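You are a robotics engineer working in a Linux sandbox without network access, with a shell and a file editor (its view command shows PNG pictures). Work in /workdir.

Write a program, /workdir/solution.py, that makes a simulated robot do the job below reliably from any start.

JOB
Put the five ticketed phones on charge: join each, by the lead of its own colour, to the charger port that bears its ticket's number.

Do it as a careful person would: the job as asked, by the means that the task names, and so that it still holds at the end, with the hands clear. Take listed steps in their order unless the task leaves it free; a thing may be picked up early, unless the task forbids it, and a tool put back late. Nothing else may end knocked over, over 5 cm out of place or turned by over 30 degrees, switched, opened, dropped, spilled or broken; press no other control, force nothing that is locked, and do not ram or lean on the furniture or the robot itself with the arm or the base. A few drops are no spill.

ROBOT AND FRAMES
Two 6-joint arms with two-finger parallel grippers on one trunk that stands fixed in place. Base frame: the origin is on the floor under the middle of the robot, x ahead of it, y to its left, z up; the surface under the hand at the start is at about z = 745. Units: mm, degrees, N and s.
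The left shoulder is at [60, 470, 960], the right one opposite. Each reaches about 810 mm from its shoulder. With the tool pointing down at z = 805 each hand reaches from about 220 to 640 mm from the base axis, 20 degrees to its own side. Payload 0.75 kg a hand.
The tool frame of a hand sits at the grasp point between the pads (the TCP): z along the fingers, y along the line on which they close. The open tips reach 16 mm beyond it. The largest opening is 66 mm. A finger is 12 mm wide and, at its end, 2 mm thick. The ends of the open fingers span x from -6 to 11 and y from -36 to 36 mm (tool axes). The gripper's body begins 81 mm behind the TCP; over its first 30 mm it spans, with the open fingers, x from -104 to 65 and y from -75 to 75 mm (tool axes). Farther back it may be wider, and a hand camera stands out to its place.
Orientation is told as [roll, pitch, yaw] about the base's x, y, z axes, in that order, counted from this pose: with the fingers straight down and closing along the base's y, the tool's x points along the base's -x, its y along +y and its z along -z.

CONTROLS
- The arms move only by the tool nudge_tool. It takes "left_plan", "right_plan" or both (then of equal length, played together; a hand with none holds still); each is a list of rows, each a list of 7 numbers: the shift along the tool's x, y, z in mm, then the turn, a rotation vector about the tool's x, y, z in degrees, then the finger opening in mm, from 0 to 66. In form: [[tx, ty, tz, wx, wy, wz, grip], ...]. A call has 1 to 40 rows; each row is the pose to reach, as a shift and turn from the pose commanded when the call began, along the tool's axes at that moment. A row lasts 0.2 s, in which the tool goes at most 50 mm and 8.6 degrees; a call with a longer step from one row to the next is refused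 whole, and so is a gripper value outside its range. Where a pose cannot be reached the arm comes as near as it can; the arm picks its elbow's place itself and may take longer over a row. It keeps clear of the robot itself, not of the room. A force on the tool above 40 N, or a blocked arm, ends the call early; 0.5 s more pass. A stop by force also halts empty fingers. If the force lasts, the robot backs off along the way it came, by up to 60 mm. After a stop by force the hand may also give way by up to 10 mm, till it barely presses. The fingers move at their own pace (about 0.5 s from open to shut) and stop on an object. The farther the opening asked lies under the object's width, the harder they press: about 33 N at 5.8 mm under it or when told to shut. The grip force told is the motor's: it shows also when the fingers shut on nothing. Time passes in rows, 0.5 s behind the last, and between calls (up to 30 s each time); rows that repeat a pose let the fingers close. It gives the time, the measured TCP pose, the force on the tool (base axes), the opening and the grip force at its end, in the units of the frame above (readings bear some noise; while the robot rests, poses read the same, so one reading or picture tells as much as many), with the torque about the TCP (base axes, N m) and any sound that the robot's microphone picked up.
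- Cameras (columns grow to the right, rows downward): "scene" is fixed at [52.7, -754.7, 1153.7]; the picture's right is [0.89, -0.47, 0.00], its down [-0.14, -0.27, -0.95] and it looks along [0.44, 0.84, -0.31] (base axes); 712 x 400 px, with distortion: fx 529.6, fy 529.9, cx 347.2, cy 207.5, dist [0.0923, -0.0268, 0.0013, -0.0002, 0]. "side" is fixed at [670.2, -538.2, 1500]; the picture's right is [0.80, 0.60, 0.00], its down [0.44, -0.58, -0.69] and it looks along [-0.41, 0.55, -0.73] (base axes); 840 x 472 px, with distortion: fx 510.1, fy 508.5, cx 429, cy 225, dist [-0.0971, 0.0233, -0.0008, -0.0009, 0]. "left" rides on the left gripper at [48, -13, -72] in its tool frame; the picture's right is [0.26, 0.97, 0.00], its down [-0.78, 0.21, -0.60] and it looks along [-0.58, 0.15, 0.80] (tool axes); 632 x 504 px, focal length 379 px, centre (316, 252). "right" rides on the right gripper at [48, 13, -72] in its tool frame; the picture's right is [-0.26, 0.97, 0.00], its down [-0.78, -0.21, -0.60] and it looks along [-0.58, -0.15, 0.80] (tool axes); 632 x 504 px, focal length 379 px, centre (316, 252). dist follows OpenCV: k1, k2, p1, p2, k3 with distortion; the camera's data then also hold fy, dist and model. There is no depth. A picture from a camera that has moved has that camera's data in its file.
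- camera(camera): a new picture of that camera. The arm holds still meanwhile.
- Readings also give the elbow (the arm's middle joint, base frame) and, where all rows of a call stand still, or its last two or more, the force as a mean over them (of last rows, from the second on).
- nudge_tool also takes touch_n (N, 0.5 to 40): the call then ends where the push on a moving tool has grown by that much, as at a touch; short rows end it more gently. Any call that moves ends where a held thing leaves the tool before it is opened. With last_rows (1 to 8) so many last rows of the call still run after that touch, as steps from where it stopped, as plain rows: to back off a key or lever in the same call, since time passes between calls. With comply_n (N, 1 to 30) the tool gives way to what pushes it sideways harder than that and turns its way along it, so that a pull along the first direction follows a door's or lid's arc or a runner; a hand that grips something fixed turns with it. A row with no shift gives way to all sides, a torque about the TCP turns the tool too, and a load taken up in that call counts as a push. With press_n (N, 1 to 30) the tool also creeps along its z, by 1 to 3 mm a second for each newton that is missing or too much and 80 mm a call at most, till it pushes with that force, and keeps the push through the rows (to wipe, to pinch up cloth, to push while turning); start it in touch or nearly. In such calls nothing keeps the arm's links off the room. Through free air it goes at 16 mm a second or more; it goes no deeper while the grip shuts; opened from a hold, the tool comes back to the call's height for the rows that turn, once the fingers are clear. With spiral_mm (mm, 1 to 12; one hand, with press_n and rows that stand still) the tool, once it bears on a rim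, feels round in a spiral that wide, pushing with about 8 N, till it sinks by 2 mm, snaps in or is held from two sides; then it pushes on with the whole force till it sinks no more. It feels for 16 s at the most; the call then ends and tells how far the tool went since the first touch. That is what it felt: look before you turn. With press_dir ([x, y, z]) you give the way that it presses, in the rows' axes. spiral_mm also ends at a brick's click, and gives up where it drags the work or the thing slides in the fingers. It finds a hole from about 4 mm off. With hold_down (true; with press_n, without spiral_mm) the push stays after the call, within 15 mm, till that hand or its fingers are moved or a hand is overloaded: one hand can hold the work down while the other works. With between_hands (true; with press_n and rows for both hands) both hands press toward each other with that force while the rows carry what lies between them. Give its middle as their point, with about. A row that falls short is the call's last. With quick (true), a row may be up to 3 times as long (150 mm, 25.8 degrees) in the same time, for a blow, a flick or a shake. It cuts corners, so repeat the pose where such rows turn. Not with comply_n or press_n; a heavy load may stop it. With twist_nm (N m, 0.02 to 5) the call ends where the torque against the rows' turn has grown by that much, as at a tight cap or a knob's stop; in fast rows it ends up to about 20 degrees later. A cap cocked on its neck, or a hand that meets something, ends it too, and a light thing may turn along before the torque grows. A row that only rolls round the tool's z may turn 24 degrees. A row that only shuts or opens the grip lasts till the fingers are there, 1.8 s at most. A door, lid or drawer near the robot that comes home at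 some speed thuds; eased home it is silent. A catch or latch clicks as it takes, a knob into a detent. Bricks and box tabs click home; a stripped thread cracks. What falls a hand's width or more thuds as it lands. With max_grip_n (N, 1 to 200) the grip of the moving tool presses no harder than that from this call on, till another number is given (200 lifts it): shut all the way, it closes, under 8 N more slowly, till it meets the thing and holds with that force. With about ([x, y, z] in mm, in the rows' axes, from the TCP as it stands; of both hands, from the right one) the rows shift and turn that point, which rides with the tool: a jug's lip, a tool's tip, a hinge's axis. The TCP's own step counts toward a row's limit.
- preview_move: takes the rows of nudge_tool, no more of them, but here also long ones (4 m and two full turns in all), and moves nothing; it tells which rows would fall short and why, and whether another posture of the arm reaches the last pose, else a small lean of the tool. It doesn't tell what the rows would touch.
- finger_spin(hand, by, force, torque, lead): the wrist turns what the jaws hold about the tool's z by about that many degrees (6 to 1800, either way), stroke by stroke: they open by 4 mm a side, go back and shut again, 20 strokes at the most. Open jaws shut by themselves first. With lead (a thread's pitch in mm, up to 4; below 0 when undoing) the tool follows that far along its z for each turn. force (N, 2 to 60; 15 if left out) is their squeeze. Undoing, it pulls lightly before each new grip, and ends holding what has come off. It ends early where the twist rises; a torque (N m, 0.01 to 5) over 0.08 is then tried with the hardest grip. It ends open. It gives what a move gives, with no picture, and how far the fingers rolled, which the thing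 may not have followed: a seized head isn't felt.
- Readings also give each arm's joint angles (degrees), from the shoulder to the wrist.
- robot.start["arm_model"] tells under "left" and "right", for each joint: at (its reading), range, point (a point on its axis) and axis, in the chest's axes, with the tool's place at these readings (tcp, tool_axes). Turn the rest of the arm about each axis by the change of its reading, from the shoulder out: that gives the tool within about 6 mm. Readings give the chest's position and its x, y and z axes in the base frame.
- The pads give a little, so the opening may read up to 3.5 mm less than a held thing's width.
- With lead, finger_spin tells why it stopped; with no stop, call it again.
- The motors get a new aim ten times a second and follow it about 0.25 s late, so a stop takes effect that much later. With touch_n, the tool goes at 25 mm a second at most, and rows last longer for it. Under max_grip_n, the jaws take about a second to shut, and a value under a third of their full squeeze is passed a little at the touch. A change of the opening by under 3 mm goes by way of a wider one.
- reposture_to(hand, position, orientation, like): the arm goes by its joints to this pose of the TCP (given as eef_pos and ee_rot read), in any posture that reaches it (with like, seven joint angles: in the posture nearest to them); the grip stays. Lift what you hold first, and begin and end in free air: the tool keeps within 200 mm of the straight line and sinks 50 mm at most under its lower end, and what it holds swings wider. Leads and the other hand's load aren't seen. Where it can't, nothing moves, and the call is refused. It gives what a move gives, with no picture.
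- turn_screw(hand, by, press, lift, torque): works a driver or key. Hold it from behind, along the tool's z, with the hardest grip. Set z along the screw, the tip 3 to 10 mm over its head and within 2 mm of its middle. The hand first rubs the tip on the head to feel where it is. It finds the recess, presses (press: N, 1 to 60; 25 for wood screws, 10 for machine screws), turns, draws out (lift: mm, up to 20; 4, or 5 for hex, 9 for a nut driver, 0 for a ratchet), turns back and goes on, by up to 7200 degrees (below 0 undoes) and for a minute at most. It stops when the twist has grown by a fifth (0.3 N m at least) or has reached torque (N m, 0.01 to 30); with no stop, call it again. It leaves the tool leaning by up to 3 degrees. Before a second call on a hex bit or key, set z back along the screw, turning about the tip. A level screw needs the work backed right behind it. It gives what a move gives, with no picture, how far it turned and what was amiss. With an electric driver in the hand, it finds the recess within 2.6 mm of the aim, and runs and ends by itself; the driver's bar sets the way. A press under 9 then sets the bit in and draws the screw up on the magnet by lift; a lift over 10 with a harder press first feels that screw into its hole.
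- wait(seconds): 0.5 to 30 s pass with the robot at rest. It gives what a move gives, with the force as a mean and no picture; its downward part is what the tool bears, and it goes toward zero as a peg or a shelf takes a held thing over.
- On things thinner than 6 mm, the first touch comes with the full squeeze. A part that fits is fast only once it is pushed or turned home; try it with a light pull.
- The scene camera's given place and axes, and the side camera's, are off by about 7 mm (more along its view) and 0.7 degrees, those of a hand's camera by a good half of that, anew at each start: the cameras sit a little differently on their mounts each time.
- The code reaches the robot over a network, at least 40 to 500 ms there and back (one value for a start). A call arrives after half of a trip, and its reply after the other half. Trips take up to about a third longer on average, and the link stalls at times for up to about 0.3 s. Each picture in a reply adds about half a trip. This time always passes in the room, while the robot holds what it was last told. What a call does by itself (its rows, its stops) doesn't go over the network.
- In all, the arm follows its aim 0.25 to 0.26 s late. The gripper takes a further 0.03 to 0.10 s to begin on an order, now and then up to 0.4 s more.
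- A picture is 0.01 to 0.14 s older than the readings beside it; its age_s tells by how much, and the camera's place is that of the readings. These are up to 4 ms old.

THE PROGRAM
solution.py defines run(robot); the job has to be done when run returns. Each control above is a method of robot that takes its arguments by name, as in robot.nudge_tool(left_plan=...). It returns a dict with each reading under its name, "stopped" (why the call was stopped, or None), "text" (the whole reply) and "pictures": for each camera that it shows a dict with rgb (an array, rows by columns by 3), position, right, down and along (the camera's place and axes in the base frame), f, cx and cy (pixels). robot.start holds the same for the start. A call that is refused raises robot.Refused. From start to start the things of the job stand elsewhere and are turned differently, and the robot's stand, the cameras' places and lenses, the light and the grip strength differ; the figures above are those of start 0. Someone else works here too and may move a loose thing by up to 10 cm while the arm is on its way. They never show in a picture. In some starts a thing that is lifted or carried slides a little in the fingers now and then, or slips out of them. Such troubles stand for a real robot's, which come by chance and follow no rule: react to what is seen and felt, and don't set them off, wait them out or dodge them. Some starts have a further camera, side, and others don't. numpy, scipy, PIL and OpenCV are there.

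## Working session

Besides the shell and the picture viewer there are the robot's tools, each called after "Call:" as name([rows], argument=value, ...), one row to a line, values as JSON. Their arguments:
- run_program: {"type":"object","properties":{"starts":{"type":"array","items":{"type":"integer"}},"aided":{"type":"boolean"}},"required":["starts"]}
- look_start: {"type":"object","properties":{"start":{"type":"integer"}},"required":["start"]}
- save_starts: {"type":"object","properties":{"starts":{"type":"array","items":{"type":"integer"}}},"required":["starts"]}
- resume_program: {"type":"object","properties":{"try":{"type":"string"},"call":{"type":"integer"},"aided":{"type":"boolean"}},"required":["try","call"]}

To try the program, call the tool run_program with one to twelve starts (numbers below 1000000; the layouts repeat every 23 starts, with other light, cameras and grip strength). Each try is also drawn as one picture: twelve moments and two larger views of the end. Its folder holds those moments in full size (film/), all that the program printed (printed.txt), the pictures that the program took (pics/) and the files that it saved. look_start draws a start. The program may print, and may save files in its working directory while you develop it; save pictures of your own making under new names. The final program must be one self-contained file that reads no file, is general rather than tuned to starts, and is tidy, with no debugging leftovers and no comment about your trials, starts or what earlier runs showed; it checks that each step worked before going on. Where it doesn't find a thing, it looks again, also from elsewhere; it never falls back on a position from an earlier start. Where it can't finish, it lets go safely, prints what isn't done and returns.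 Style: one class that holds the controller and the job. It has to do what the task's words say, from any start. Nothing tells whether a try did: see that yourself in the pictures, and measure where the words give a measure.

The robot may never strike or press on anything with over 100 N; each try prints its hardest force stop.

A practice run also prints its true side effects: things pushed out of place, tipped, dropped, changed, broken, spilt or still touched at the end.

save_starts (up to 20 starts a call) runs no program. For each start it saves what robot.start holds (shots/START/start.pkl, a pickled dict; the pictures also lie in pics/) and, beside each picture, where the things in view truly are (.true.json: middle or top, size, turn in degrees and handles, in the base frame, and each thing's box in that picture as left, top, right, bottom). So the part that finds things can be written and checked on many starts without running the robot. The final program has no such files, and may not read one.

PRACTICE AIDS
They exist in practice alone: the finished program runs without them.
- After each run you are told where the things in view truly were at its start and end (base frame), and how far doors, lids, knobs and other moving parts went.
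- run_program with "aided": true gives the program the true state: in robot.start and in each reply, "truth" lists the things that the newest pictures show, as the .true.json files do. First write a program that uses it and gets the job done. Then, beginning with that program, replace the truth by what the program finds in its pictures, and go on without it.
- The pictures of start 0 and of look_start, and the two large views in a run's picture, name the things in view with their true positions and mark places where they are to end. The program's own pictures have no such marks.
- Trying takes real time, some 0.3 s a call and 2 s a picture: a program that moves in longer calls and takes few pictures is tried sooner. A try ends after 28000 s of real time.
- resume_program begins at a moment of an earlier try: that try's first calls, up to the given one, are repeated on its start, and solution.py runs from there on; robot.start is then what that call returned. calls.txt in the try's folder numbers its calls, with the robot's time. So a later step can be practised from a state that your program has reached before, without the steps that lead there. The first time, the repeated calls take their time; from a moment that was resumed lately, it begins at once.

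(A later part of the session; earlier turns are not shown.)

View /workdir/tmp/m.png

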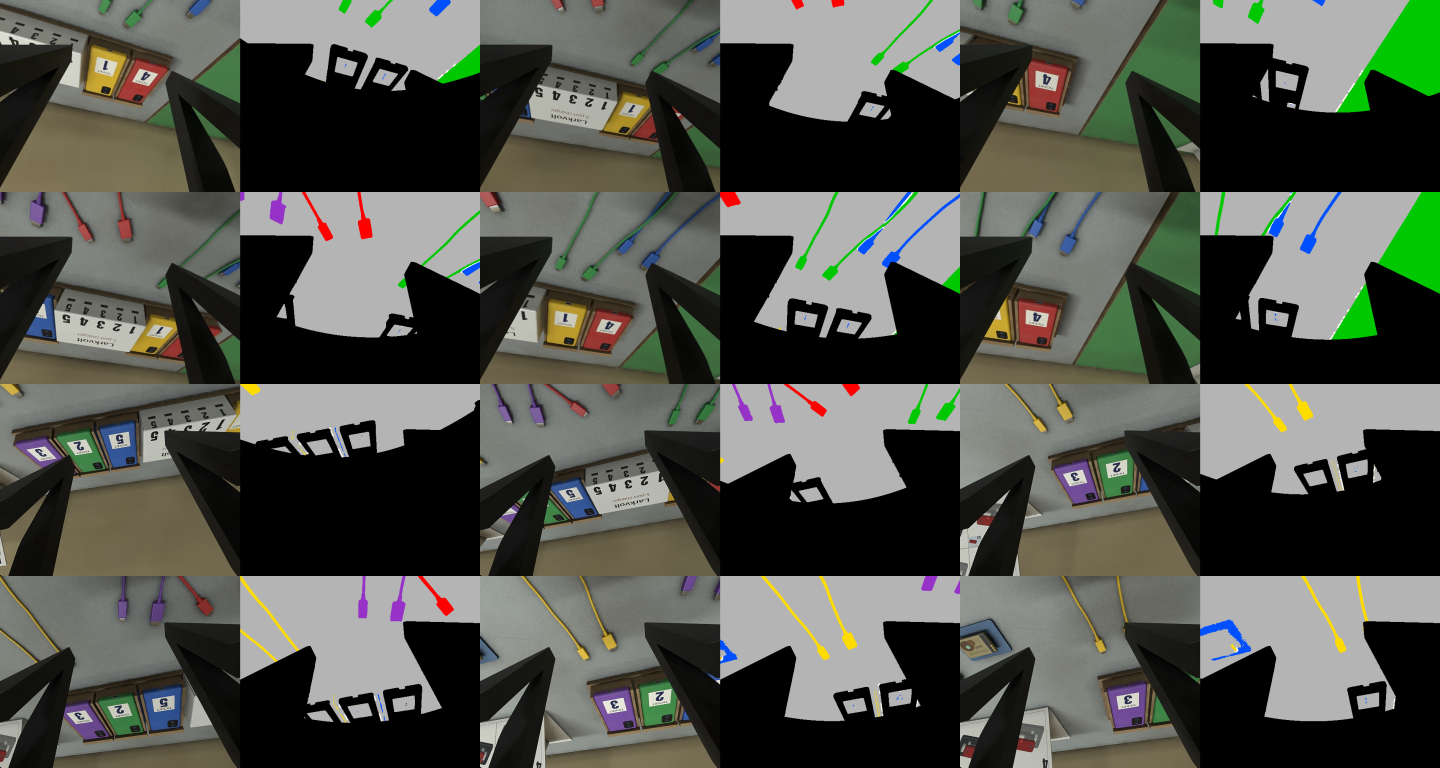

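```bash
cd /workdir && wc -l src/*.py dev.py xa.py && cat mk.sh xa.py && cat src/a_head.py
```

```text
  410 src/a_head.py
  243 src/b_arm.py
  153 src/c_sight.py
  209 src/d_things.py
  422 src/e_job.py
  103 dev.py
    6 xa.py
 1546 total
#!/bin/bash
cd /workdir && cat src/[a-y]_*.py dev.py "$1" > solution.py && python -m py_compile solution.py
def run(robot):
    Dev.limit = 1500
    try: Dev(Spy(robot)).work()
    except TimeoutError: say('TIMEOUT')
    except Exception: say(traceback.format_exc()); raise
    say('END')
"""Joins each ticketed phone, by the lead of its colour, to the charger port of its number.

Lengths are in mm. Places are told in the rack's frame: its origin lies on the table under the
middle of the charger's front, x points into the ports, y to the left and z up. A plug's frame
lies where its nose leaves its body, with x along the nose. Poses are 4 x 4 matrices.
"""
import contextlib
import itertools
from types import SimpleNamespace

import cv2
import numpy as np
from scipy.optimize import linear_sum_assignment
from scipy.spatial.transform import Rotation

DEG = np.pi / 180

# The rack: five phone bays beside a charger with five ports.
BAYS = (-310, -220, -130, 130, 220)
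PORTS = (-62, -31, 0, 31, 62)
HOLE_HEIGHT = 40.0
CHARGER = ((1, -80, 0), (108, 80, 67))
PHONE = (152, 78, 14)

# The plugs: the body's length, width and height, the nose's, the radius of the body's edges, and how far
# (degrees) a hand may be canted sideways at their holes.
PLUGS = {
    "large": SimpleNamespace(body=(25.9, 16.7, 8.75), nose=(9.0, 12.0, 4.5), rounding=1.5, cant=25),
    "small": SimpleNamespace(body=(23.8, 12.2, 7.7), nose=(6.3, 8.3, 2.5), rounding=1.25, cant=40),
}
SLEEVE, CABLE = 3.3, 2.25  # radii
GRAZING = 0.12  # a face seen at a flatter angle mirrors the room and loses its colour

# The arms: the joints that move, how far each hangs off its command, and how much of it friction swallows.
JOINTS = [0, 1, 3, 4, 5, 6]
SAG = np.array([0.0, -1.35, -0.45, -0.2, 0.0, 0.1]) * DEG
FRICTION = np.array([0.32, 0.83, 0.5, 0, 0, 0]) * DEG
STIFFNESS = np.array([130, 265, 200, 70, 90, 10]) * 1000.0  # N mm per radian
SMALLEST_STEP = 0.02 * DEG
FINGERTIP = np.array([[9.3, 0, 16.4], [-0.4, 0, 16.4]])
TIPS = np.array([4, 0, 16])
FINGER_HULL = np.r_[FINGERTIP, FINGERTIP + (0, 2, 0), [[22.7, 30.5, -50], [-28.2, 7.6, -60]]]
GRIPPER_BODY = np.array(list(itertools.product((-104, 65), (-75, 75), (-81, -111))))
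WRIST, REACH = np.array([0, 0, -200, 1.0]), 588.0  # the wrist in the tool's frame, and how far it gets from the shoulder
PAD_GIVE = 0.7
# How far the joints keep from their limits: in a plan, in a plan to plug in, and on the way, where they are held back.
AMPLE, SCANT, STRAINED = 3 * DEG, 1.5 * DEG, -2.5 * DEG

# What is estimated for each arm, and how far each part may lie off at first.
OFFSETS, MOUNT, RACK, SLACK = slice(0, 6), slice(6, 12), slice(12, 16), slice(16, 22)
SLACK_SPREAD = np.array([0.25 * DEG] * 3 + [0.8] * 3)
FIRST_SPREAD = np.r_[[2.5 * DEG] * 6, [0.3 * DEG] * 3, [3.5] * 3, 25, 90, 5, 1.5 * DEG, SLACK_SPREAD]

# Picture channels in which edges are sought, and the classes of a picture's pixels.
LOW, HIGH, WARMTH, CHROMA, TINT = range(5)
DARK, GREY, WOOD, PAINT, OTHER = range(5)
DIMNESS = 0.2  # added to a pixel's brightness before its chroma is divided by it, so that grain is not taken for colour

# The map of the table has one cell per mm; a cell holds the number of a lead or one of these.
MAP_CORNER, MAP_SHAPE = np.array([-430, -600]), (428, 1120)
SEAM, FREE, UNSEEN = 5, 6, 7  # a seam is where the colours of two leads run together
LAYERS = (4, 11, 18, 26, 34, 42, 50)  # the heights at which plugs are sought

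TRAVEL_HEIGHT, NEAR_LOOK, WIDE_LOOK = 105.0, 125.0, 230.0
OVER_CABLES = 57.0  # no cable hangs as high as this
ROOM = (-225, -35)  # the strip of the table, between the robot and the rack, in which the hands work freely
SLACK_SPAN = 330.0  # the two ends of a lead may lie this far apart without one dragging the other
TURNS, TURNS_IN_A_ROW = 80, 7

# How a plug may have shifted in the fingers: pitch (degrees), along and up.
HELD_GUESSES = ((0, 0, 0), (0, -5, 0), (0, 5, 0), (0, 0, -4), (-15, 0, 0), (15, 0, 0), (0, 0, 4), (-35, 0, 0), (35, 0, 0),
                (-15, -6, -4), (15, -6, -4))

# Where a nose is tried in turn, to the left of its hole's middle and above it.
FEELING = ((0, 0), (0, 0), (0, -0.8), (0, 0.8), (0.8, 0), (-0.8, 0))
ENTERED = 2.8  # a nose that has got this deep is in its hole
PUSH_FEELING, PUSH_HOME = 9.0, 24.0  # newtons


def frame(turn=(0, 0, 0), shift=(0, 0, 0)):
    """The pose of a rotation vector (radians) and a shift."""
    pose = np.eye(4)
    pose[:3, :3] = cv2.Rodrigues(np.array(turn, float))[0]
    pose[:3, 3] = shift
    return pose


def twist(pose):
    """A pose's rotation vector and shift, in one row."""
    return np.r_[Rotation.from_matrix(pose[:3, :3]).as_rotvec(), pose[:3, 3]]


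def nudged(pose, change):
    return pose @ frame(change[:3], change[3:])


def shifted(pose, shift):
    return frame(shift=shift) @ pose


def raised(pose):
    return shifted(pose, (0, 0, max(0, TRAVEL_HEIGHT - pose[2, 3])))


def inverse(pose):
    return np.linalg.inv(pose)


def carry(pose, points):
    return np.asarray(points, float) @ pose[:3, :3].T + pose[:3, 3]


def hand_pose(place, roll=0.0, pitch=0.0, yaw=0.0):
    """A tool pose, with the angles (degrees) counted from the fingers pointing straight down."""
    pose = frame(shift=place)
    pose[:3, :3] = Rotation.from_euler("xyz", [roll, pitch, yaw], degrees=True).as_matrix() * [-1, 1, -1]
    return pose


def heading(pose):
    return np.arctan2(pose[1, 0], pose[0, 0])


def angles_of(pose):
    return Rotation.from_matrix(pose[:3, :3]).as_euler("xyz", degrees=True)


def level(pose):
    return frame((0, 0, heading(pose)), pose[:3, 3])


def level_poses(x, y, yaw):
    """Poses on the table, from arrays of their places and headings (degrees)."""
    poses = np.tile(np.eye(4), (len(x), 1, 1))
    poses[:, :3, :3], poses[:, :2, 3] = Rotation.from_euler("z", yaw[:, None], degrees=True).as_matrix(), np.c_[x, y]
    return poses


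def unit(vectors):
    return vectors / (np.linalg.norm(vectors, axis=-1, keepdims=True) + 1e-9)


def grid(*axes):
    return np.array(list(itertools.product(*axes)), float)


def project(view, camera, points):
    local = (points - camera[:3, 3]) @ camera[:3, :3]
    return local[..., :2] / np.maximum(local[..., 2:], 1.0) * view.focal + view.centre


def sample(image, pixels, outside=0):
    """The image's values at a two-dimensional array of pixels."""
    way = cv2.INTER_NEAREST if image.dtype == np.uint8 else cv2.INTER_LINEAR
    return cv2.remap(image, np.clip(pixels, -9, 9999).astype(np.float32), None, way, borderValue=outside)


def corners(ends, width, height):
    """The corners of a box that lies along the x axis."""
    return np.array(list(itertools.product(ends, (-width / 2, width / 2), (-height / 2, height / 2))))


def fill(image, view, camera, points, value):
    """Paints the pixels that the hull of some points takes up."""
    if ((points - camera[:3, 3]) @ camera[:3, 2]).min() > 15:
        cv2.fillConvexPoly(image, cv2.convexHull(np.int32(np.round(project(view, camera, points)))), value)
    return image


def blocked(eye, points, low, high):
    """Which points a box hides from the eye."""
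    rays = points - eye
    rays[np.abs(rays) < 1e-6] = 1e-6
    near, far = (np.array(low) - eye) / rays, (np.array(high) - eye) / rays
    enter, leave = np.minimum(near, far).max(1), np.maximum(near, far).min(1)
    return (enter < leave) & (enter < 0.999) & (leave > 0)


def slope(function, at, steps):
    """A function's value and its derivatives."""
    value = function(at)
    return value, np.array([(function(at + step) - value) / step.sum() for step in np.diag(steps)]).T


def edges_of(segments):
    """Points along straight edges.

    A segment is: its two ends, the side on which the channel's value is higher, the normal of the
    face that must be in sight, the channel, the number of points and the radius of its rounding.
    """
    rows = []
    for start, end, higher, face, channel, count, radius in segments:
        start, span = np.array(start, float), np.subtract(end, start)
        rows += [(start + span * (k + 0.5) / count, unit(span), higher, face, channel, radius) for k in range(count)]
    names = ("point", "tangent", "higher", "face", "channel", "radius")
    return SimpleNamespace(**{name: np.array(column) for name, column in zip(names, zip(*rows))})


def rack_edges(eye, taken):
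    """The rack's sharp edges as seen from the eye, without the holes in which a plug sits."""
    front, up, segments = (-1, 0, 0), (0, 0, 1), []

    def rectangle(middle, first, second, face, sign, channel, counts):
        middle, first, second = np.array([middle, first, second], float)
        for (along, across), count in zip(((first, second), (second, first)), counts):
            for side in (middle - across, middle + across):
                higher = sign * unit(side - middle)
                segments.append((side - 0.7 * along, side + 0.7 * along, higher, face, channel, count, 0))

    def closely(y):
        return (8, 6) if np.linalg.norm(eye - (0, y, HOLE_HEIGHT)) < 160 else (4, 2)

    for y in set(PORTS) - taken:
        rectangle((0, y, HOLE_HEIGHT), (0, 6.74, 0), (0, 0, 2.94), front, 1, LOW, closely(y))
    for y in set(BAYS) - taken:
        rectangle((0, y, HOLE_HEIGHT), (0, 4.64, 0), (0, 0, 1.64), front, 1, HIGH, closely(y))
    for y in BAYS:
        rectangle((41.4, y, 47), (0, 21.22, 0), (23.33, 0, 0), up, -1, LOW, (5, 5))
    for y, side in itertools.product(BAYS, (-1, 1)):
        segments.append(((4.16, y + side * 10, 36.97), (4.16, y + side * 30, 36.97), (1, 0, 1), front, CHROMA, 4, 2.9))
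        if y + side * 90 in BAYS:
            gap = y + side * 42.32
            segments.append(((4.54, gap, 17), (4.54, gap, 31), (0, -side, 0), front, HIGH, 3, 0))
    for side in (-1, 1):
        if eye[1] * side < 78:
            y = side * 79.93
            segments.append(((3.2, y, 19), (3.2, y, 45), (0, -side, 0), front, LOW, 5, 3.1))
            segments.append(((10, y, 66.85), (100, y, 66.85), (0, -side, 0), up, LOW, 6, 3.1))
    segments.append(((3.06, -76, 15.7), (3.06, 76, 15.7), (1, 0, 1), front, LOW, 16, 3.1))
    segments.append(((106.9, -76, 66.85), (106.9, 76, 66.85), (-1, 0, -1), up, LOW, 8, 3.1))
    segments.append(((0.67, -350, 0.48), (0.67, 260, 0.48), (1, 0, 1), front, WARMTH, 60, 0))
    edges = edges_of(segments)
    edges.shown = (np.sum(unit(eye - edges.point) * edges.face, 1) > 0.15) & ~blocked(eye, edges.point, *CHARGER)
    return edges


def rack_patches():
    """Points on the rack's faces, and the class of colour that each shows."""
    patches = []
    for y in BAYS:
        patches += [(x, y + side, 47, PAINT) for x in (8, 75, 95) for side in (-25, 0, 25)]
        patches += [(x, y + side, 47, PAINT) for x in (22, 40, 58) for side in (-29, 29)]
        patches += [(x, y + side, 47, GREY) for x in (22, 40, 58) for side in (-17, 17)]
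        for z, kind in ((40, PAINT), (27, WOOD), (15, WOOD)):
            patches += [(0, y + side, z, kind) for side in (-25, -12, 12, 25)]
    for y in np.linspace(-77, 77, 11):
        patches += [(1, y, 18, GREY), (1, y, 29, GREY), (100, y, 68, GREY), (45, y, 68, GREY)]
    for y in PORTS:
        patches += [(0, y + side, 40, DARK if abs(side) < 5 else GREY) for side in (-11, -4, 0, 4, 11)]
    for y in np.linspace(-340, 250, 40):
        patches += [(-1, y, 5, WOOD), (-7, y, 0, GREY)]
    patches = np.array(patches)
    return patches[:, :3], patches[:, 3].astype(int)


def finger_edges(width):
    """The outline of the open fingers, in the tool's frame."""
    segments = []
    for side in (-1, 1):
        for start, end, higher, count in (((7.8, 0.03, 16.49), (1.2, -0.1, 16.2), (0, -1, 0.3), 8),
                                          ((-2.72, 0.54, 10), (-17.28, 4.59, -30), (-1, -1, 0), 16),
                                          ((10.15, 3.89, 12), (15.05, 14.35, -12.3), (1, 0.3, 0.8), 16)):
            start, end = np.add([start, end], (0, width / 2, 0)) * (1, side, 1)
            segments.append((start, end, np.multiply(higher, (1, side, 1)), (0, 0, 0), HIGH, count, 0))
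    edges = edges_of(segments)
    edges.shown = np.ones(len(edges.point), bool)
    return edges


def plug_edges(eye, size, in_hand=None, opening=0):
    """The outline of a plug's coloured body as seen from the eye, in the plug's frame."""
    length, nose = size.body[0], np.array(size.nose)
    middle, half = np.array([-length / 2, 0, 0]), np.array(size.body) / 2 - size.rounding
    segments = []
    for along, first, second in ((0, 1, 2), (1, 2, 0), (2, 0, 1)):
        span = np.eye(3)[along] * half[along]
        for signs in itertools.product((-1, 1), repeat=2):
            out = np.zeros(3)
            out[[first, second]] = signs
            corner = middle + out * half
            facing = unit(eye - corner) * out - GRAZING
            if facing[first] * facing[second] < 0:
                segments.append((corner - span, corner + span, -out, out, TINT, int(half[along] * 1.2), size.rounding))
    edges = edges_of(segments)
    rim = edges.point + unit(edges.face) * size.rounding
    edges.shown = ~blocked(eye, rim, nose * (0, -0.55, -0.55), nose * (1, 0.55, 0.55))
    beyond = rim + unit(rim - eye) * 30
    edges.shown &= ~blocked(eye, beyond, (-length - 30, -SLEEVE, -SLEEVE), (-length, SLEEVE, SLEEVE))
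    if in_hand is not None:
        for side in (-1, 1):
            inner, outer = side * (opening / 2 + 0.1), side * 30
            edges.shown &= ~blocked(carry(in_hand, eye), carry(in_hand, rim), (-6, inner, -60), (12, outer, 17))
    return edges


def half_span(size, directions):
    """Half the thickness of a plug's body in directions that lie across it."""
    return np.abs(directions[..., 1:]) @ (np.array(size.body[1:]) / 2 - size.rounding) + size.rounding


def plug_stencil(size, rays):
    """Points round a plug's middle, just inside and outside its outline as seen along each ray, and their weights.

    A row tells a point by its place along the plug, the end that it goes with, and its place across the plug, in
    half widths and in mm. The weight is above zero where the lead's colour should show.
    """
    end = size.body[0] / 2
    along = np.linspace(2 - end, end - 2, 7)
    groups = (([(x, 0, side, -1.3 * side) for x in along for side in (-1, 1)], 0.2),
              ([(side * (end - 1.8), side, y, 0) for y in (-0.75, -0.25, 0.25, 0.75) for side in (-1, 1)], 0.12),
              ([(x, 0, 0, 0) for x in along], 0.1),
              ([(x, 0, side, 1.8 * side) for x in along for side in (-1, 1)], -0.2),
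              ([(end + x, 1, 0, y) for x in (1.8, 4, 7) for y in (-3, -1, 1, 3)], -0.18),
              ([(-end - x, -1, 0, side * 5.5) for x in (2, 5) for side in (-1, 1)], -0.08),
              ([(-end - x, -1, 0, 0) for x in (2, 4, 7, 10)], 0.12))
    x, ends, sides, y, weights = np.array([(*row, weight / len(group)) for group, weight in groups for row in group]).T
    across = unit(np.cross(rays, (1, 0, 0)))
    slant = np.minimum(np.abs(rays[:, 0]) / np.hypot(rays[:, 1], rays[:, 2]), 1.5)
    overhang = (half_span(size, np.cross(across, (1, 0, 0))) - 0.5) * slant
    points = (y + np.outer(half_span(size, across), sides))[..., None] * across[:, None]
    points[..., 0] = x + np.outer(overhang, ends)
    return points, weights


def layer(view, height, cell=1):
    """What a picture shows of the loose leads, drawn as a map at some height."""
    to_table = np.array([[0, cell, MAP_CORNER[0]], [cell, 0, MAP_CORNER[1]], [0, 0, height], [0, 0, 1]])
    to_pixels = np.array([[view.focal, 0, view.centre[0], 0], [0, view.focal, view.centre[1], 0], [0, 0, 1, 0]])
    return cv2.warpPerspective(view.loose, to_pixels @ inverse(view.camera) @ to_table,
                               (MAP_SHAPE[1] // cell, MAP_SHAPE[0] // cell),
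                               flags=cv2.INTER_NEAREST | cv2.WARP_INVERSE_MAP, borderValue=UNSEEN)


def cells(points):
    """Points on the table as pixels of its map."""
    return (np.asarray(points)[..., :2] - MAP_CORNER)[..., ::-1]


def middle_of(plug_pose):
    return carry(plug_pose, (-12, 0, 0))


def apart(plug_pose, other):
    return np.hypot(*(middle_of(plug_pose) - middle_of(other))[:2])


def same_place(plug_pose, other):
    return apart(plug_pose, other) < 8 and plug_pose[:3, 0] @ other[:3, 0] > 0.95


def resting_height(size, turns):
    """The height of a plug's middle when it lies on the table, turned in these ways."""
    return half_span(size, turns[..., 2, :]) + 10 * np.abs(turns[..., 2, 0])


def footing(plug):
    """A level frame in which to grip a loose plug, and the plug's width and height in it."""
    pose = frame((0, 0, heading(plug.pose)), middle_of(plug.pose)) @ frame(shift=(12, 0, 0))
    width, height = 2 * half_span(plug.size, pose[:3, 1:3].T @ plug.pose[:3, :3])
    pose[2, 3] = max(height / 2, pose[2, 3] - 2)
    return pose, width, height


def cant_of(grip):
    """How far (degrees) a tool pose, given in a plug's frame, is canted about the plug's axis."""
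    return (np.arctan2(grip[2, 1], grip[1, 1]) / DEG + 90) % 180 - 90


def fit_to_plug_in(plug):
    """Whether a held plug sits in the fingers so that the hand can take it into its hole."""
    grip = inverse(plug.in_hand)
    return 0.15 < grip[0, 2] < 0.8 and abs(cant_of(grip)) < plug.size.cant and carry(grip, FINGERTIP)[:, 0].max() < -2


def laying_pose(plug, opening):
    """The tool's pose in the frame of a spot on the table, on which it lays the held plug as flat as it can."""
    grip = inverse(plug.in_hand)
    cant = cant_of(grip)
    if abs(cant) > 75 and plug.turns % 2:
        cant -= 180 * np.sign(cant)
    grip = frame((-cant * DEG, 0, 0)) @ grip
    lean = np.arctan2(grip[0, 2], -grip[2, 2]) / DEG
    grip = frame((np.clip(cant, -40, 40) * DEG, 0, 0)) @ frame((0, (lean - np.clip(lean, -30, 40)) * DEG, 0)) @ grip
    body = carry(grip @ plug.in_hand, corners((-plug.size.body[0], 0), *plug.size.body[1:]))
    return shifted(grip, (0, 0, -min(body[:, 2].min() - 0.5, carry(grip, finger_points(opening))[:, 2].min() - 1.5)))


def nose_tip(plug):
    """The tip of a held plug's nose, in the tool's frame."""
    return carry(plug.in_hand, (plug.size.nose[0], 0, 0))


def seat_of(plug, gap=None):
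    """A plug's pose in its hole, or with the tip of its nose that far before it."""
    return frame(shift=(0 if gap is None else -gap - plug.size.nose[0], plug.hole, HOLE_HEIGHT))


def grip_on(height, lean, behind, reverse=False):
    """The tool's pose in the frame of a lying thing of that height, with the pads that far behind its origin."""
    pose = hand_pose((0, 0, 0), pitch=lean, yaw=180 * reverse)
    pose[2, 3] = min(2.0, height - 4) - height / 2 - carry(pose, FINGERTIP)[:, 2].min()
    pad = carry(pose, (4, 0, 0))
    pose[0, 3] = -behind - pad[0] - pose[0, 2] * (1.5 - pad[2]) / pose[2, 2]
    return pose


def finger_points(opening):
    """Points along the edges of both fingers, in the tool's frame."""
    edges = np.linspace(FINGER_HULL[:4], FINGER_HULL[[4, 5, 4, 5]], 8).reshape(-1, 3) + (0, opening / 2, 0)
    return np.r_[edges, edges * (1, -1, 1)]
```

```bash
cd /workdir && cat src/b_arm.py
```

```text
class ChargingJob:
    """The controller of both arms, their sight, and the job."""

    def __init__(self, robot):
        self.robot = robot
        self.arms = [self.new_arm("left", 1), self.new_arm("right", -1)]
        self.random = np.random.default_rng(0)
        self.leads, self.plugs, self.views = [], [], []
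        self.snapped = self.popped = False
        self.troubles = (RuntimeError, robot.Refused)
        self.table = np.full(MAP_SHAPE, UNSEEN, np.uint8)

    # ------------------------------------------------------------------ the arms

    def new_arm(self, name, side):
        start = self.robot.start
        model, chest = start["arm_model"][name], frame(shift=start["chest position"])
        chest[:3, :3] = Rotation.from_matrix(np.transpose(start["chest axes"])).as_matrix()
        home = frame(shift=model["tcp"])
        home[:3, :3] = Rotation.from_matrix(np.transpose(model["tool_axes"])).as_matrix()
        state = np.zeros(len(FIRST_SPREAD))
        state[RACK] = 525, 80, 745, 0
        arm = SimpleNamespace(
            name=name, side=side, home=chest @ home, rest=np.array(model["at"])[JOINTS] * DEG,
            axes=unit(np.array(model["axis"])[JOINTS]) @ chest[:3, :3].T,
            pivots=carry(chest, np.array(model["point"])[JOINTS]), limits=np.array(model["range"])[JOINTS].T * DEG,
            state=state, covariance=np.diag(FIRST_SPREAD ** 2), white=None, held=None, grip=66.0,
            parked=False, located=False)
        arm.mount = inverse(arm.home) @ self.camera_reading(start["pictures"][name])
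        arm.joints = arm.last_seen = arm.rest
        self.take_readings(arm, start)
        arm.command = arm.joints + self.softness(arm, arm.joints)[0]
        return arm

    @staticmethod
    def camera_reading(picture):
        pose = frame(shift=picture["position"])
        pose[:3, :3] = Rotation.from_matrix(np.transpose([picture[k] for k in ("right", "down", "along")])).as_matrix()
        return pose

    @staticmethod
    def forward(arm, joints):
        """The tool's pose in the base frame, and how it turns and shifts with each joint."""
        pose, axes, pivots = np.eye(4), [], []
        for axis, pivot, angle in zip(arm.axes, arm.pivots, joints - arm.rest):
            axes.append(pose[:3, :3] @ axis)
            pivots.append(carry(pose, pivot))
            turn = frame(axis * angle)
            turn[:3, 3] = pivot - turn[:3, :3] @ pivot
            pose = pose @ turn
        pose = pose @ arm.home
        return pose, np.c_[axes, np.cross(axes, pose[:3, 3] - pivots)].T

    def backward(self, arm, goal, joints):
        """The joint angles near the given ones that put the tool at a pose in the base frame, and the miss."""
        weights = np.array([200, 200, 200, 1, 1, 1])
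        for _ in range(40):
            pose, jacobian = self.forward(arm, joints)
            miss = np.r_[twist(goal @ inverse(pose))[:3], goal[:3, 3] - pose[:3, 3]] * weights
            if np.abs(miss).max() < 0.01:
                break
            jacobian = jacobian * weights[:, None]
            step = np.linalg.solve(jacobian.T @ jacobian + 20 * np.eye(6), jacobian.T @ miss)
            joints = joints + step / max(1, np.abs(step).max() / 0.3)
        return joints, np.linalg.norm(miss)

    def take_readings(self, arm, reply):
        reading = hand_pose(reply[arm.name + "_eef_pos"], *reply[arm.name + "_ee_rot"])
        arm.joints = self.backward(arm, reading, np.array(reply[arm.name + "_joint angles"])[JOINTS] * DEG)[0]
        arm.width = reply[arm.name + "_gripper_width"]
        arm.force, arm.torque = np.array(reply[arm.name + "_wrist_force"]), np.array(reply[arm.name + "_torque"])

    @staticmethod
    def rack(state):
        """The rack's pose in the base frame."""
        return frame((0, 0, state[RACK][3]), state[RACK][:3])

    def tool(self, arm, state=None):
        """Where the tool truly is."""
        state = arm.state if state is None else state
        return nudged(inverse(self.rack(state)) @ self.forward(arm, arm.joints + state[OFFSETS])[0], state[SLACK])

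    def mount(self, arm, state=None):
        """Where the camera truly sits on the tool."""
        return nudged(arm.mount, (arm.state if state is None else state)[MOUNT])

    def camera(self, arm, state=None):
        return self.tool(arm, state) @ self.mount(arm, state)

    def joints_for(self, arm, pose, near, margin):
        """The joint readings at which the tool truly has a pose, or None if it is out of reach."""
        offsets = arm.state[OFFSETS]
        goal = self.rack(arm.state) @ pose @ inverse(nudged(np.eye(4), arm.state[SLACK]))
        joints, miss = self.backward(arm, goal, near + offsets)
        joints = joints - offsets
        inside = np.all((joints > arm.limits[0] + margin) & (joints < arm.limits[1] - margin))
        return joints if miss < 0.5 and inside else None

    def route(self, arm, goals, stride, margin=STRAINED, start=None):
        """Joint readings along straight lines through the goals, or None if they leave the arm's reach."""
        here, joints = start or (self.tool(arm), arm.joints)
        path = []
        for goal in goals:
            change = twist(inverse(here) @ goal)
            count = int(max(np.linalg.norm(change[3:]) / stride, np.linalg.norm(change[:3]) / (6 * DEG))) + 1
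            for part in np.arange(1, count + 1) / count:
                joints = self.joints_for(arm, nudged(here, change * part), joints, margin)
                if joints is None:
                    return None
                path.append(joints)
            here = goal
        return path

    def softness(self, arm, joints):
        """The sag and the friction of each joint; the shoulder's grow with the arm's reach."""
        wrist, load = self.forward(arm, joints)[0] @ WRIST, np.ones(6)
        load[1] = np.hypot(*(wrist[:2] - arm.pivots[1][:2])) / 500
        return SAG * load, FRICTION * load

    def move(self, arm, *goals, stride=30.0, grip=None):
        """Takes the tool along straight lines through the goals, and eases it to a halt."""
        path = self.route(arm, goals, stride)
        if path is None:
            raise RuntimeError(f"the {arm.name} hand cannot reach that far")
        if grip is not None:
            arm.grip = float(grip)
        path = [arm.joints, *np.clip(path, arm.limits[0] + 0.3 * DEG, arm.limits[1] - 0.3 * DEG)]
        while np.abs(path[-1] - path[-2])[:3].max() > 0.5 * DEG:
            path.insert(-1, 0.45 * path[-2] + 0.55 * path[-1])
        for piece in np.array_split(path[1:], len(path) // 30 + 1):
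            self.follow(arm, piece)

    def follow(self, arm, path):
        """Runs through joint readings; each joint is sent beyond its aim by what its friction swallows."""
        before = reached = arm.joints
        play = arm.command - before - self.softness(arm, before)[0]
        commands, way, run = [arm.command], np.zeros(6), np.zeros(6)
        for aim in path:
            step = np.where(np.abs(aim - reached) > SMALLEST_STEP, aim - reached, 0)
            run = np.where(step * way < 0, 0, run) + np.abs(step)
            reached, way = reached + step, np.where(step != 0, np.sign(step), way)
            sag, friction = self.softness(arm, aim)
            beyond = np.maximum(friction - 0.08 * DEG, way * play) * (FRICTION > 0)
            commands.append(np.where(way != 0, reached + sag + way * beyond, arm.command))
        self.send(arm, commands[1:])
        sag, friction = self.softness(arm, arm.joints)
        went = arm.joints - before
        play = np.clip(commands[-1] - arm.joints - sag, -friction - 0.4 * DEG, friction + 0.4 * DEG)
        sliding = (run > 0.5 * DEG) | (went * way > 0.1 * DEG)
        arm.command = arm.joints + sag + np.where(sliding & (FRICTION > 0), way * friction, play)

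    def send(self, arm, commands):
        """Sends the motors through a list of aims, as rows of shifts and turns."""
        poses = [self.forward(arm, command)[0] for command in (arm.command, *commands)]
        rows = []
        for last, pose in zip(poses, poses[1:]):
            change = twist(inverse(last) @ pose)
            count = int(max(np.linalg.norm(change[3:]) / 49, np.linalg.norm(change[:3]) / (8.4 * DEG))) + 1
            for part in np.arange(1, count + 1) / count:
                row = twist(inverse(poses[0]) @ nudged(last, change * part))
                rows.append([*row[3:].tolist(), *(row[:3] / DEG).tolist(), arm.grip])
        arm.command = commands[-1]
        self.nudge(arm, (rows + rows[-1:])[-40:])

    def leverage(self, arm, point):
        """Where a point that rides with the tool is, and how it shifts with each joint."""
        at, shift = slope(lambda state: carry(self.tool(arm, state), point), arm.state, FIRST_SPREAD * 1e-3)
        return at, shift[:, OFFSETS]

    def trim(self, arm, point, place):
        """A small step of the three large joints that takes a point, which rides with the tool, to a place."""
        at, shift = self.leverage(arm, point)
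        step = np.linalg.solve(shift[:, :3], place - at)
        self.follow(arm, [arm.joints + np.r_[step / max(1, np.abs(step).max() / (3 * DEG)), 0, 0, 0]])

    def settle(self, arm, goal, tolerance):
        """Trims the fingertips to their place in a pose, but never upward; gives how far they stay above it."""
        place = carry(goal, TIPS)
        for count in range(4):
            miss = (carry(self.tool(arm), TIPS) - place) @ level(goal)[:3, :3]
            if count == 3 or np.all(np.r_[np.abs(miss[:2]), miss[2]] < tolerance) or (count and arm.force[2] > 6):
                return miss[2]
            self.trim(arm, TIPS, place + (0, 0, min(miss[2], 0)))

    def nudge(self, arm, rows):
        reply = self.robot.nudge_tool(**{arm.name + "_plan": rows})
        for each in self.arms:
            self.take_readings(each, reply)
        self.snapped |= "snap" in reply["text"]
        self.popped |= "pop" in reply["text"]
        if reply["stopped"]:
            arm.command = arm.joints + self.softness(arm, arm.joints)[0]
            raise RuntimeError(f"the {arm.name} hand was stopped: {reply['stopped']}")

    def set_grip(self, arm, width):
        arm.grip = float(width)
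        self.nudge(arm, [[0, 0, 0, 0, 0, 0, arm.grip]] * 2)

    # ------------------------------------------------------------------ getting about

    def from_base(self, arm, place, **angles):
        return hand_pose(np.subtract(place, arm.state[RACK][:3]), **angles)

    def ready_pose(self, arm):
        return self.from_base(arm, (360, 220 * arm.side, 900))

    def spare_reach(self, arm, poses):
        """About how much farther the arm could stretch than it has to for some poses."""
        wrists = (self.rack(arm.state) @ poses @ WRIST)[..., :3]
        return REACH - np.linalg.norm(wrists - arm.pivots[1], axis=-1)

    def ease(self, arm, pose, margin=AMPLE):
        """How far (degrees) the wrist stays from lying straight on its way down to a pose; 0 if out of reach."""
        if self.spare_reach(arm, pose) < -15:
            return 0
        ready = self.ready_pose(arm)
        path = self.route(arm, (raised(pose), pose), 60, margin, (ready, self.joints_for(arm, ready, arm.rest, 0)))
        return 0 if path is None else max(np.min(path, 0)[4] / DEG, 0)

    def has_room(self, pose, opening):
        """Whether a hand at this pose stays clear of the rack and of the plugs in it."""
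        x, y, z = carry(pose, np.r_[finger_points(opening), GRIPPER_BODY]).T
        hits = (x > -2) & (z < np.where(np.abs(y) < CHARGER[1][1] + 10, CHARGER[1][2], HOLE_HEIGHT + PHONE[2]) + 5)
        for plug in self.plugs:
            hits |= plug.seated & (x > -38) & (np.abs(y - plug.hole) < 14) & (z < HOLE_HEIGHT + 9)
        return not hits.any()

    def travel(self, arm, goal, grip=None):
        """Goes up, across and down to a pose, with the other hand out of the way."""
        self.park(self.arms[arm is self.arms[0]])
        arm.parked = False
        ways = [raised(self.tool(arm)), raised(goal), goal]
        path = self.route(arm, ways, 60)
        if path is None or np.min(path, 0)[4] < 5 * DEG:
            ways.insert(1, self.ready_pose(arm))
        self.move(arm, *ways, stride=20 if arm.held else 35, grip=grip)

    def park(self, arm):
        if not arm.parked:
            self.move(arm, raised(self.tool(arm)), self.from_base(arm, (320, 370 * arm.side, 960)), stride=40)
            arm.parked = True
```

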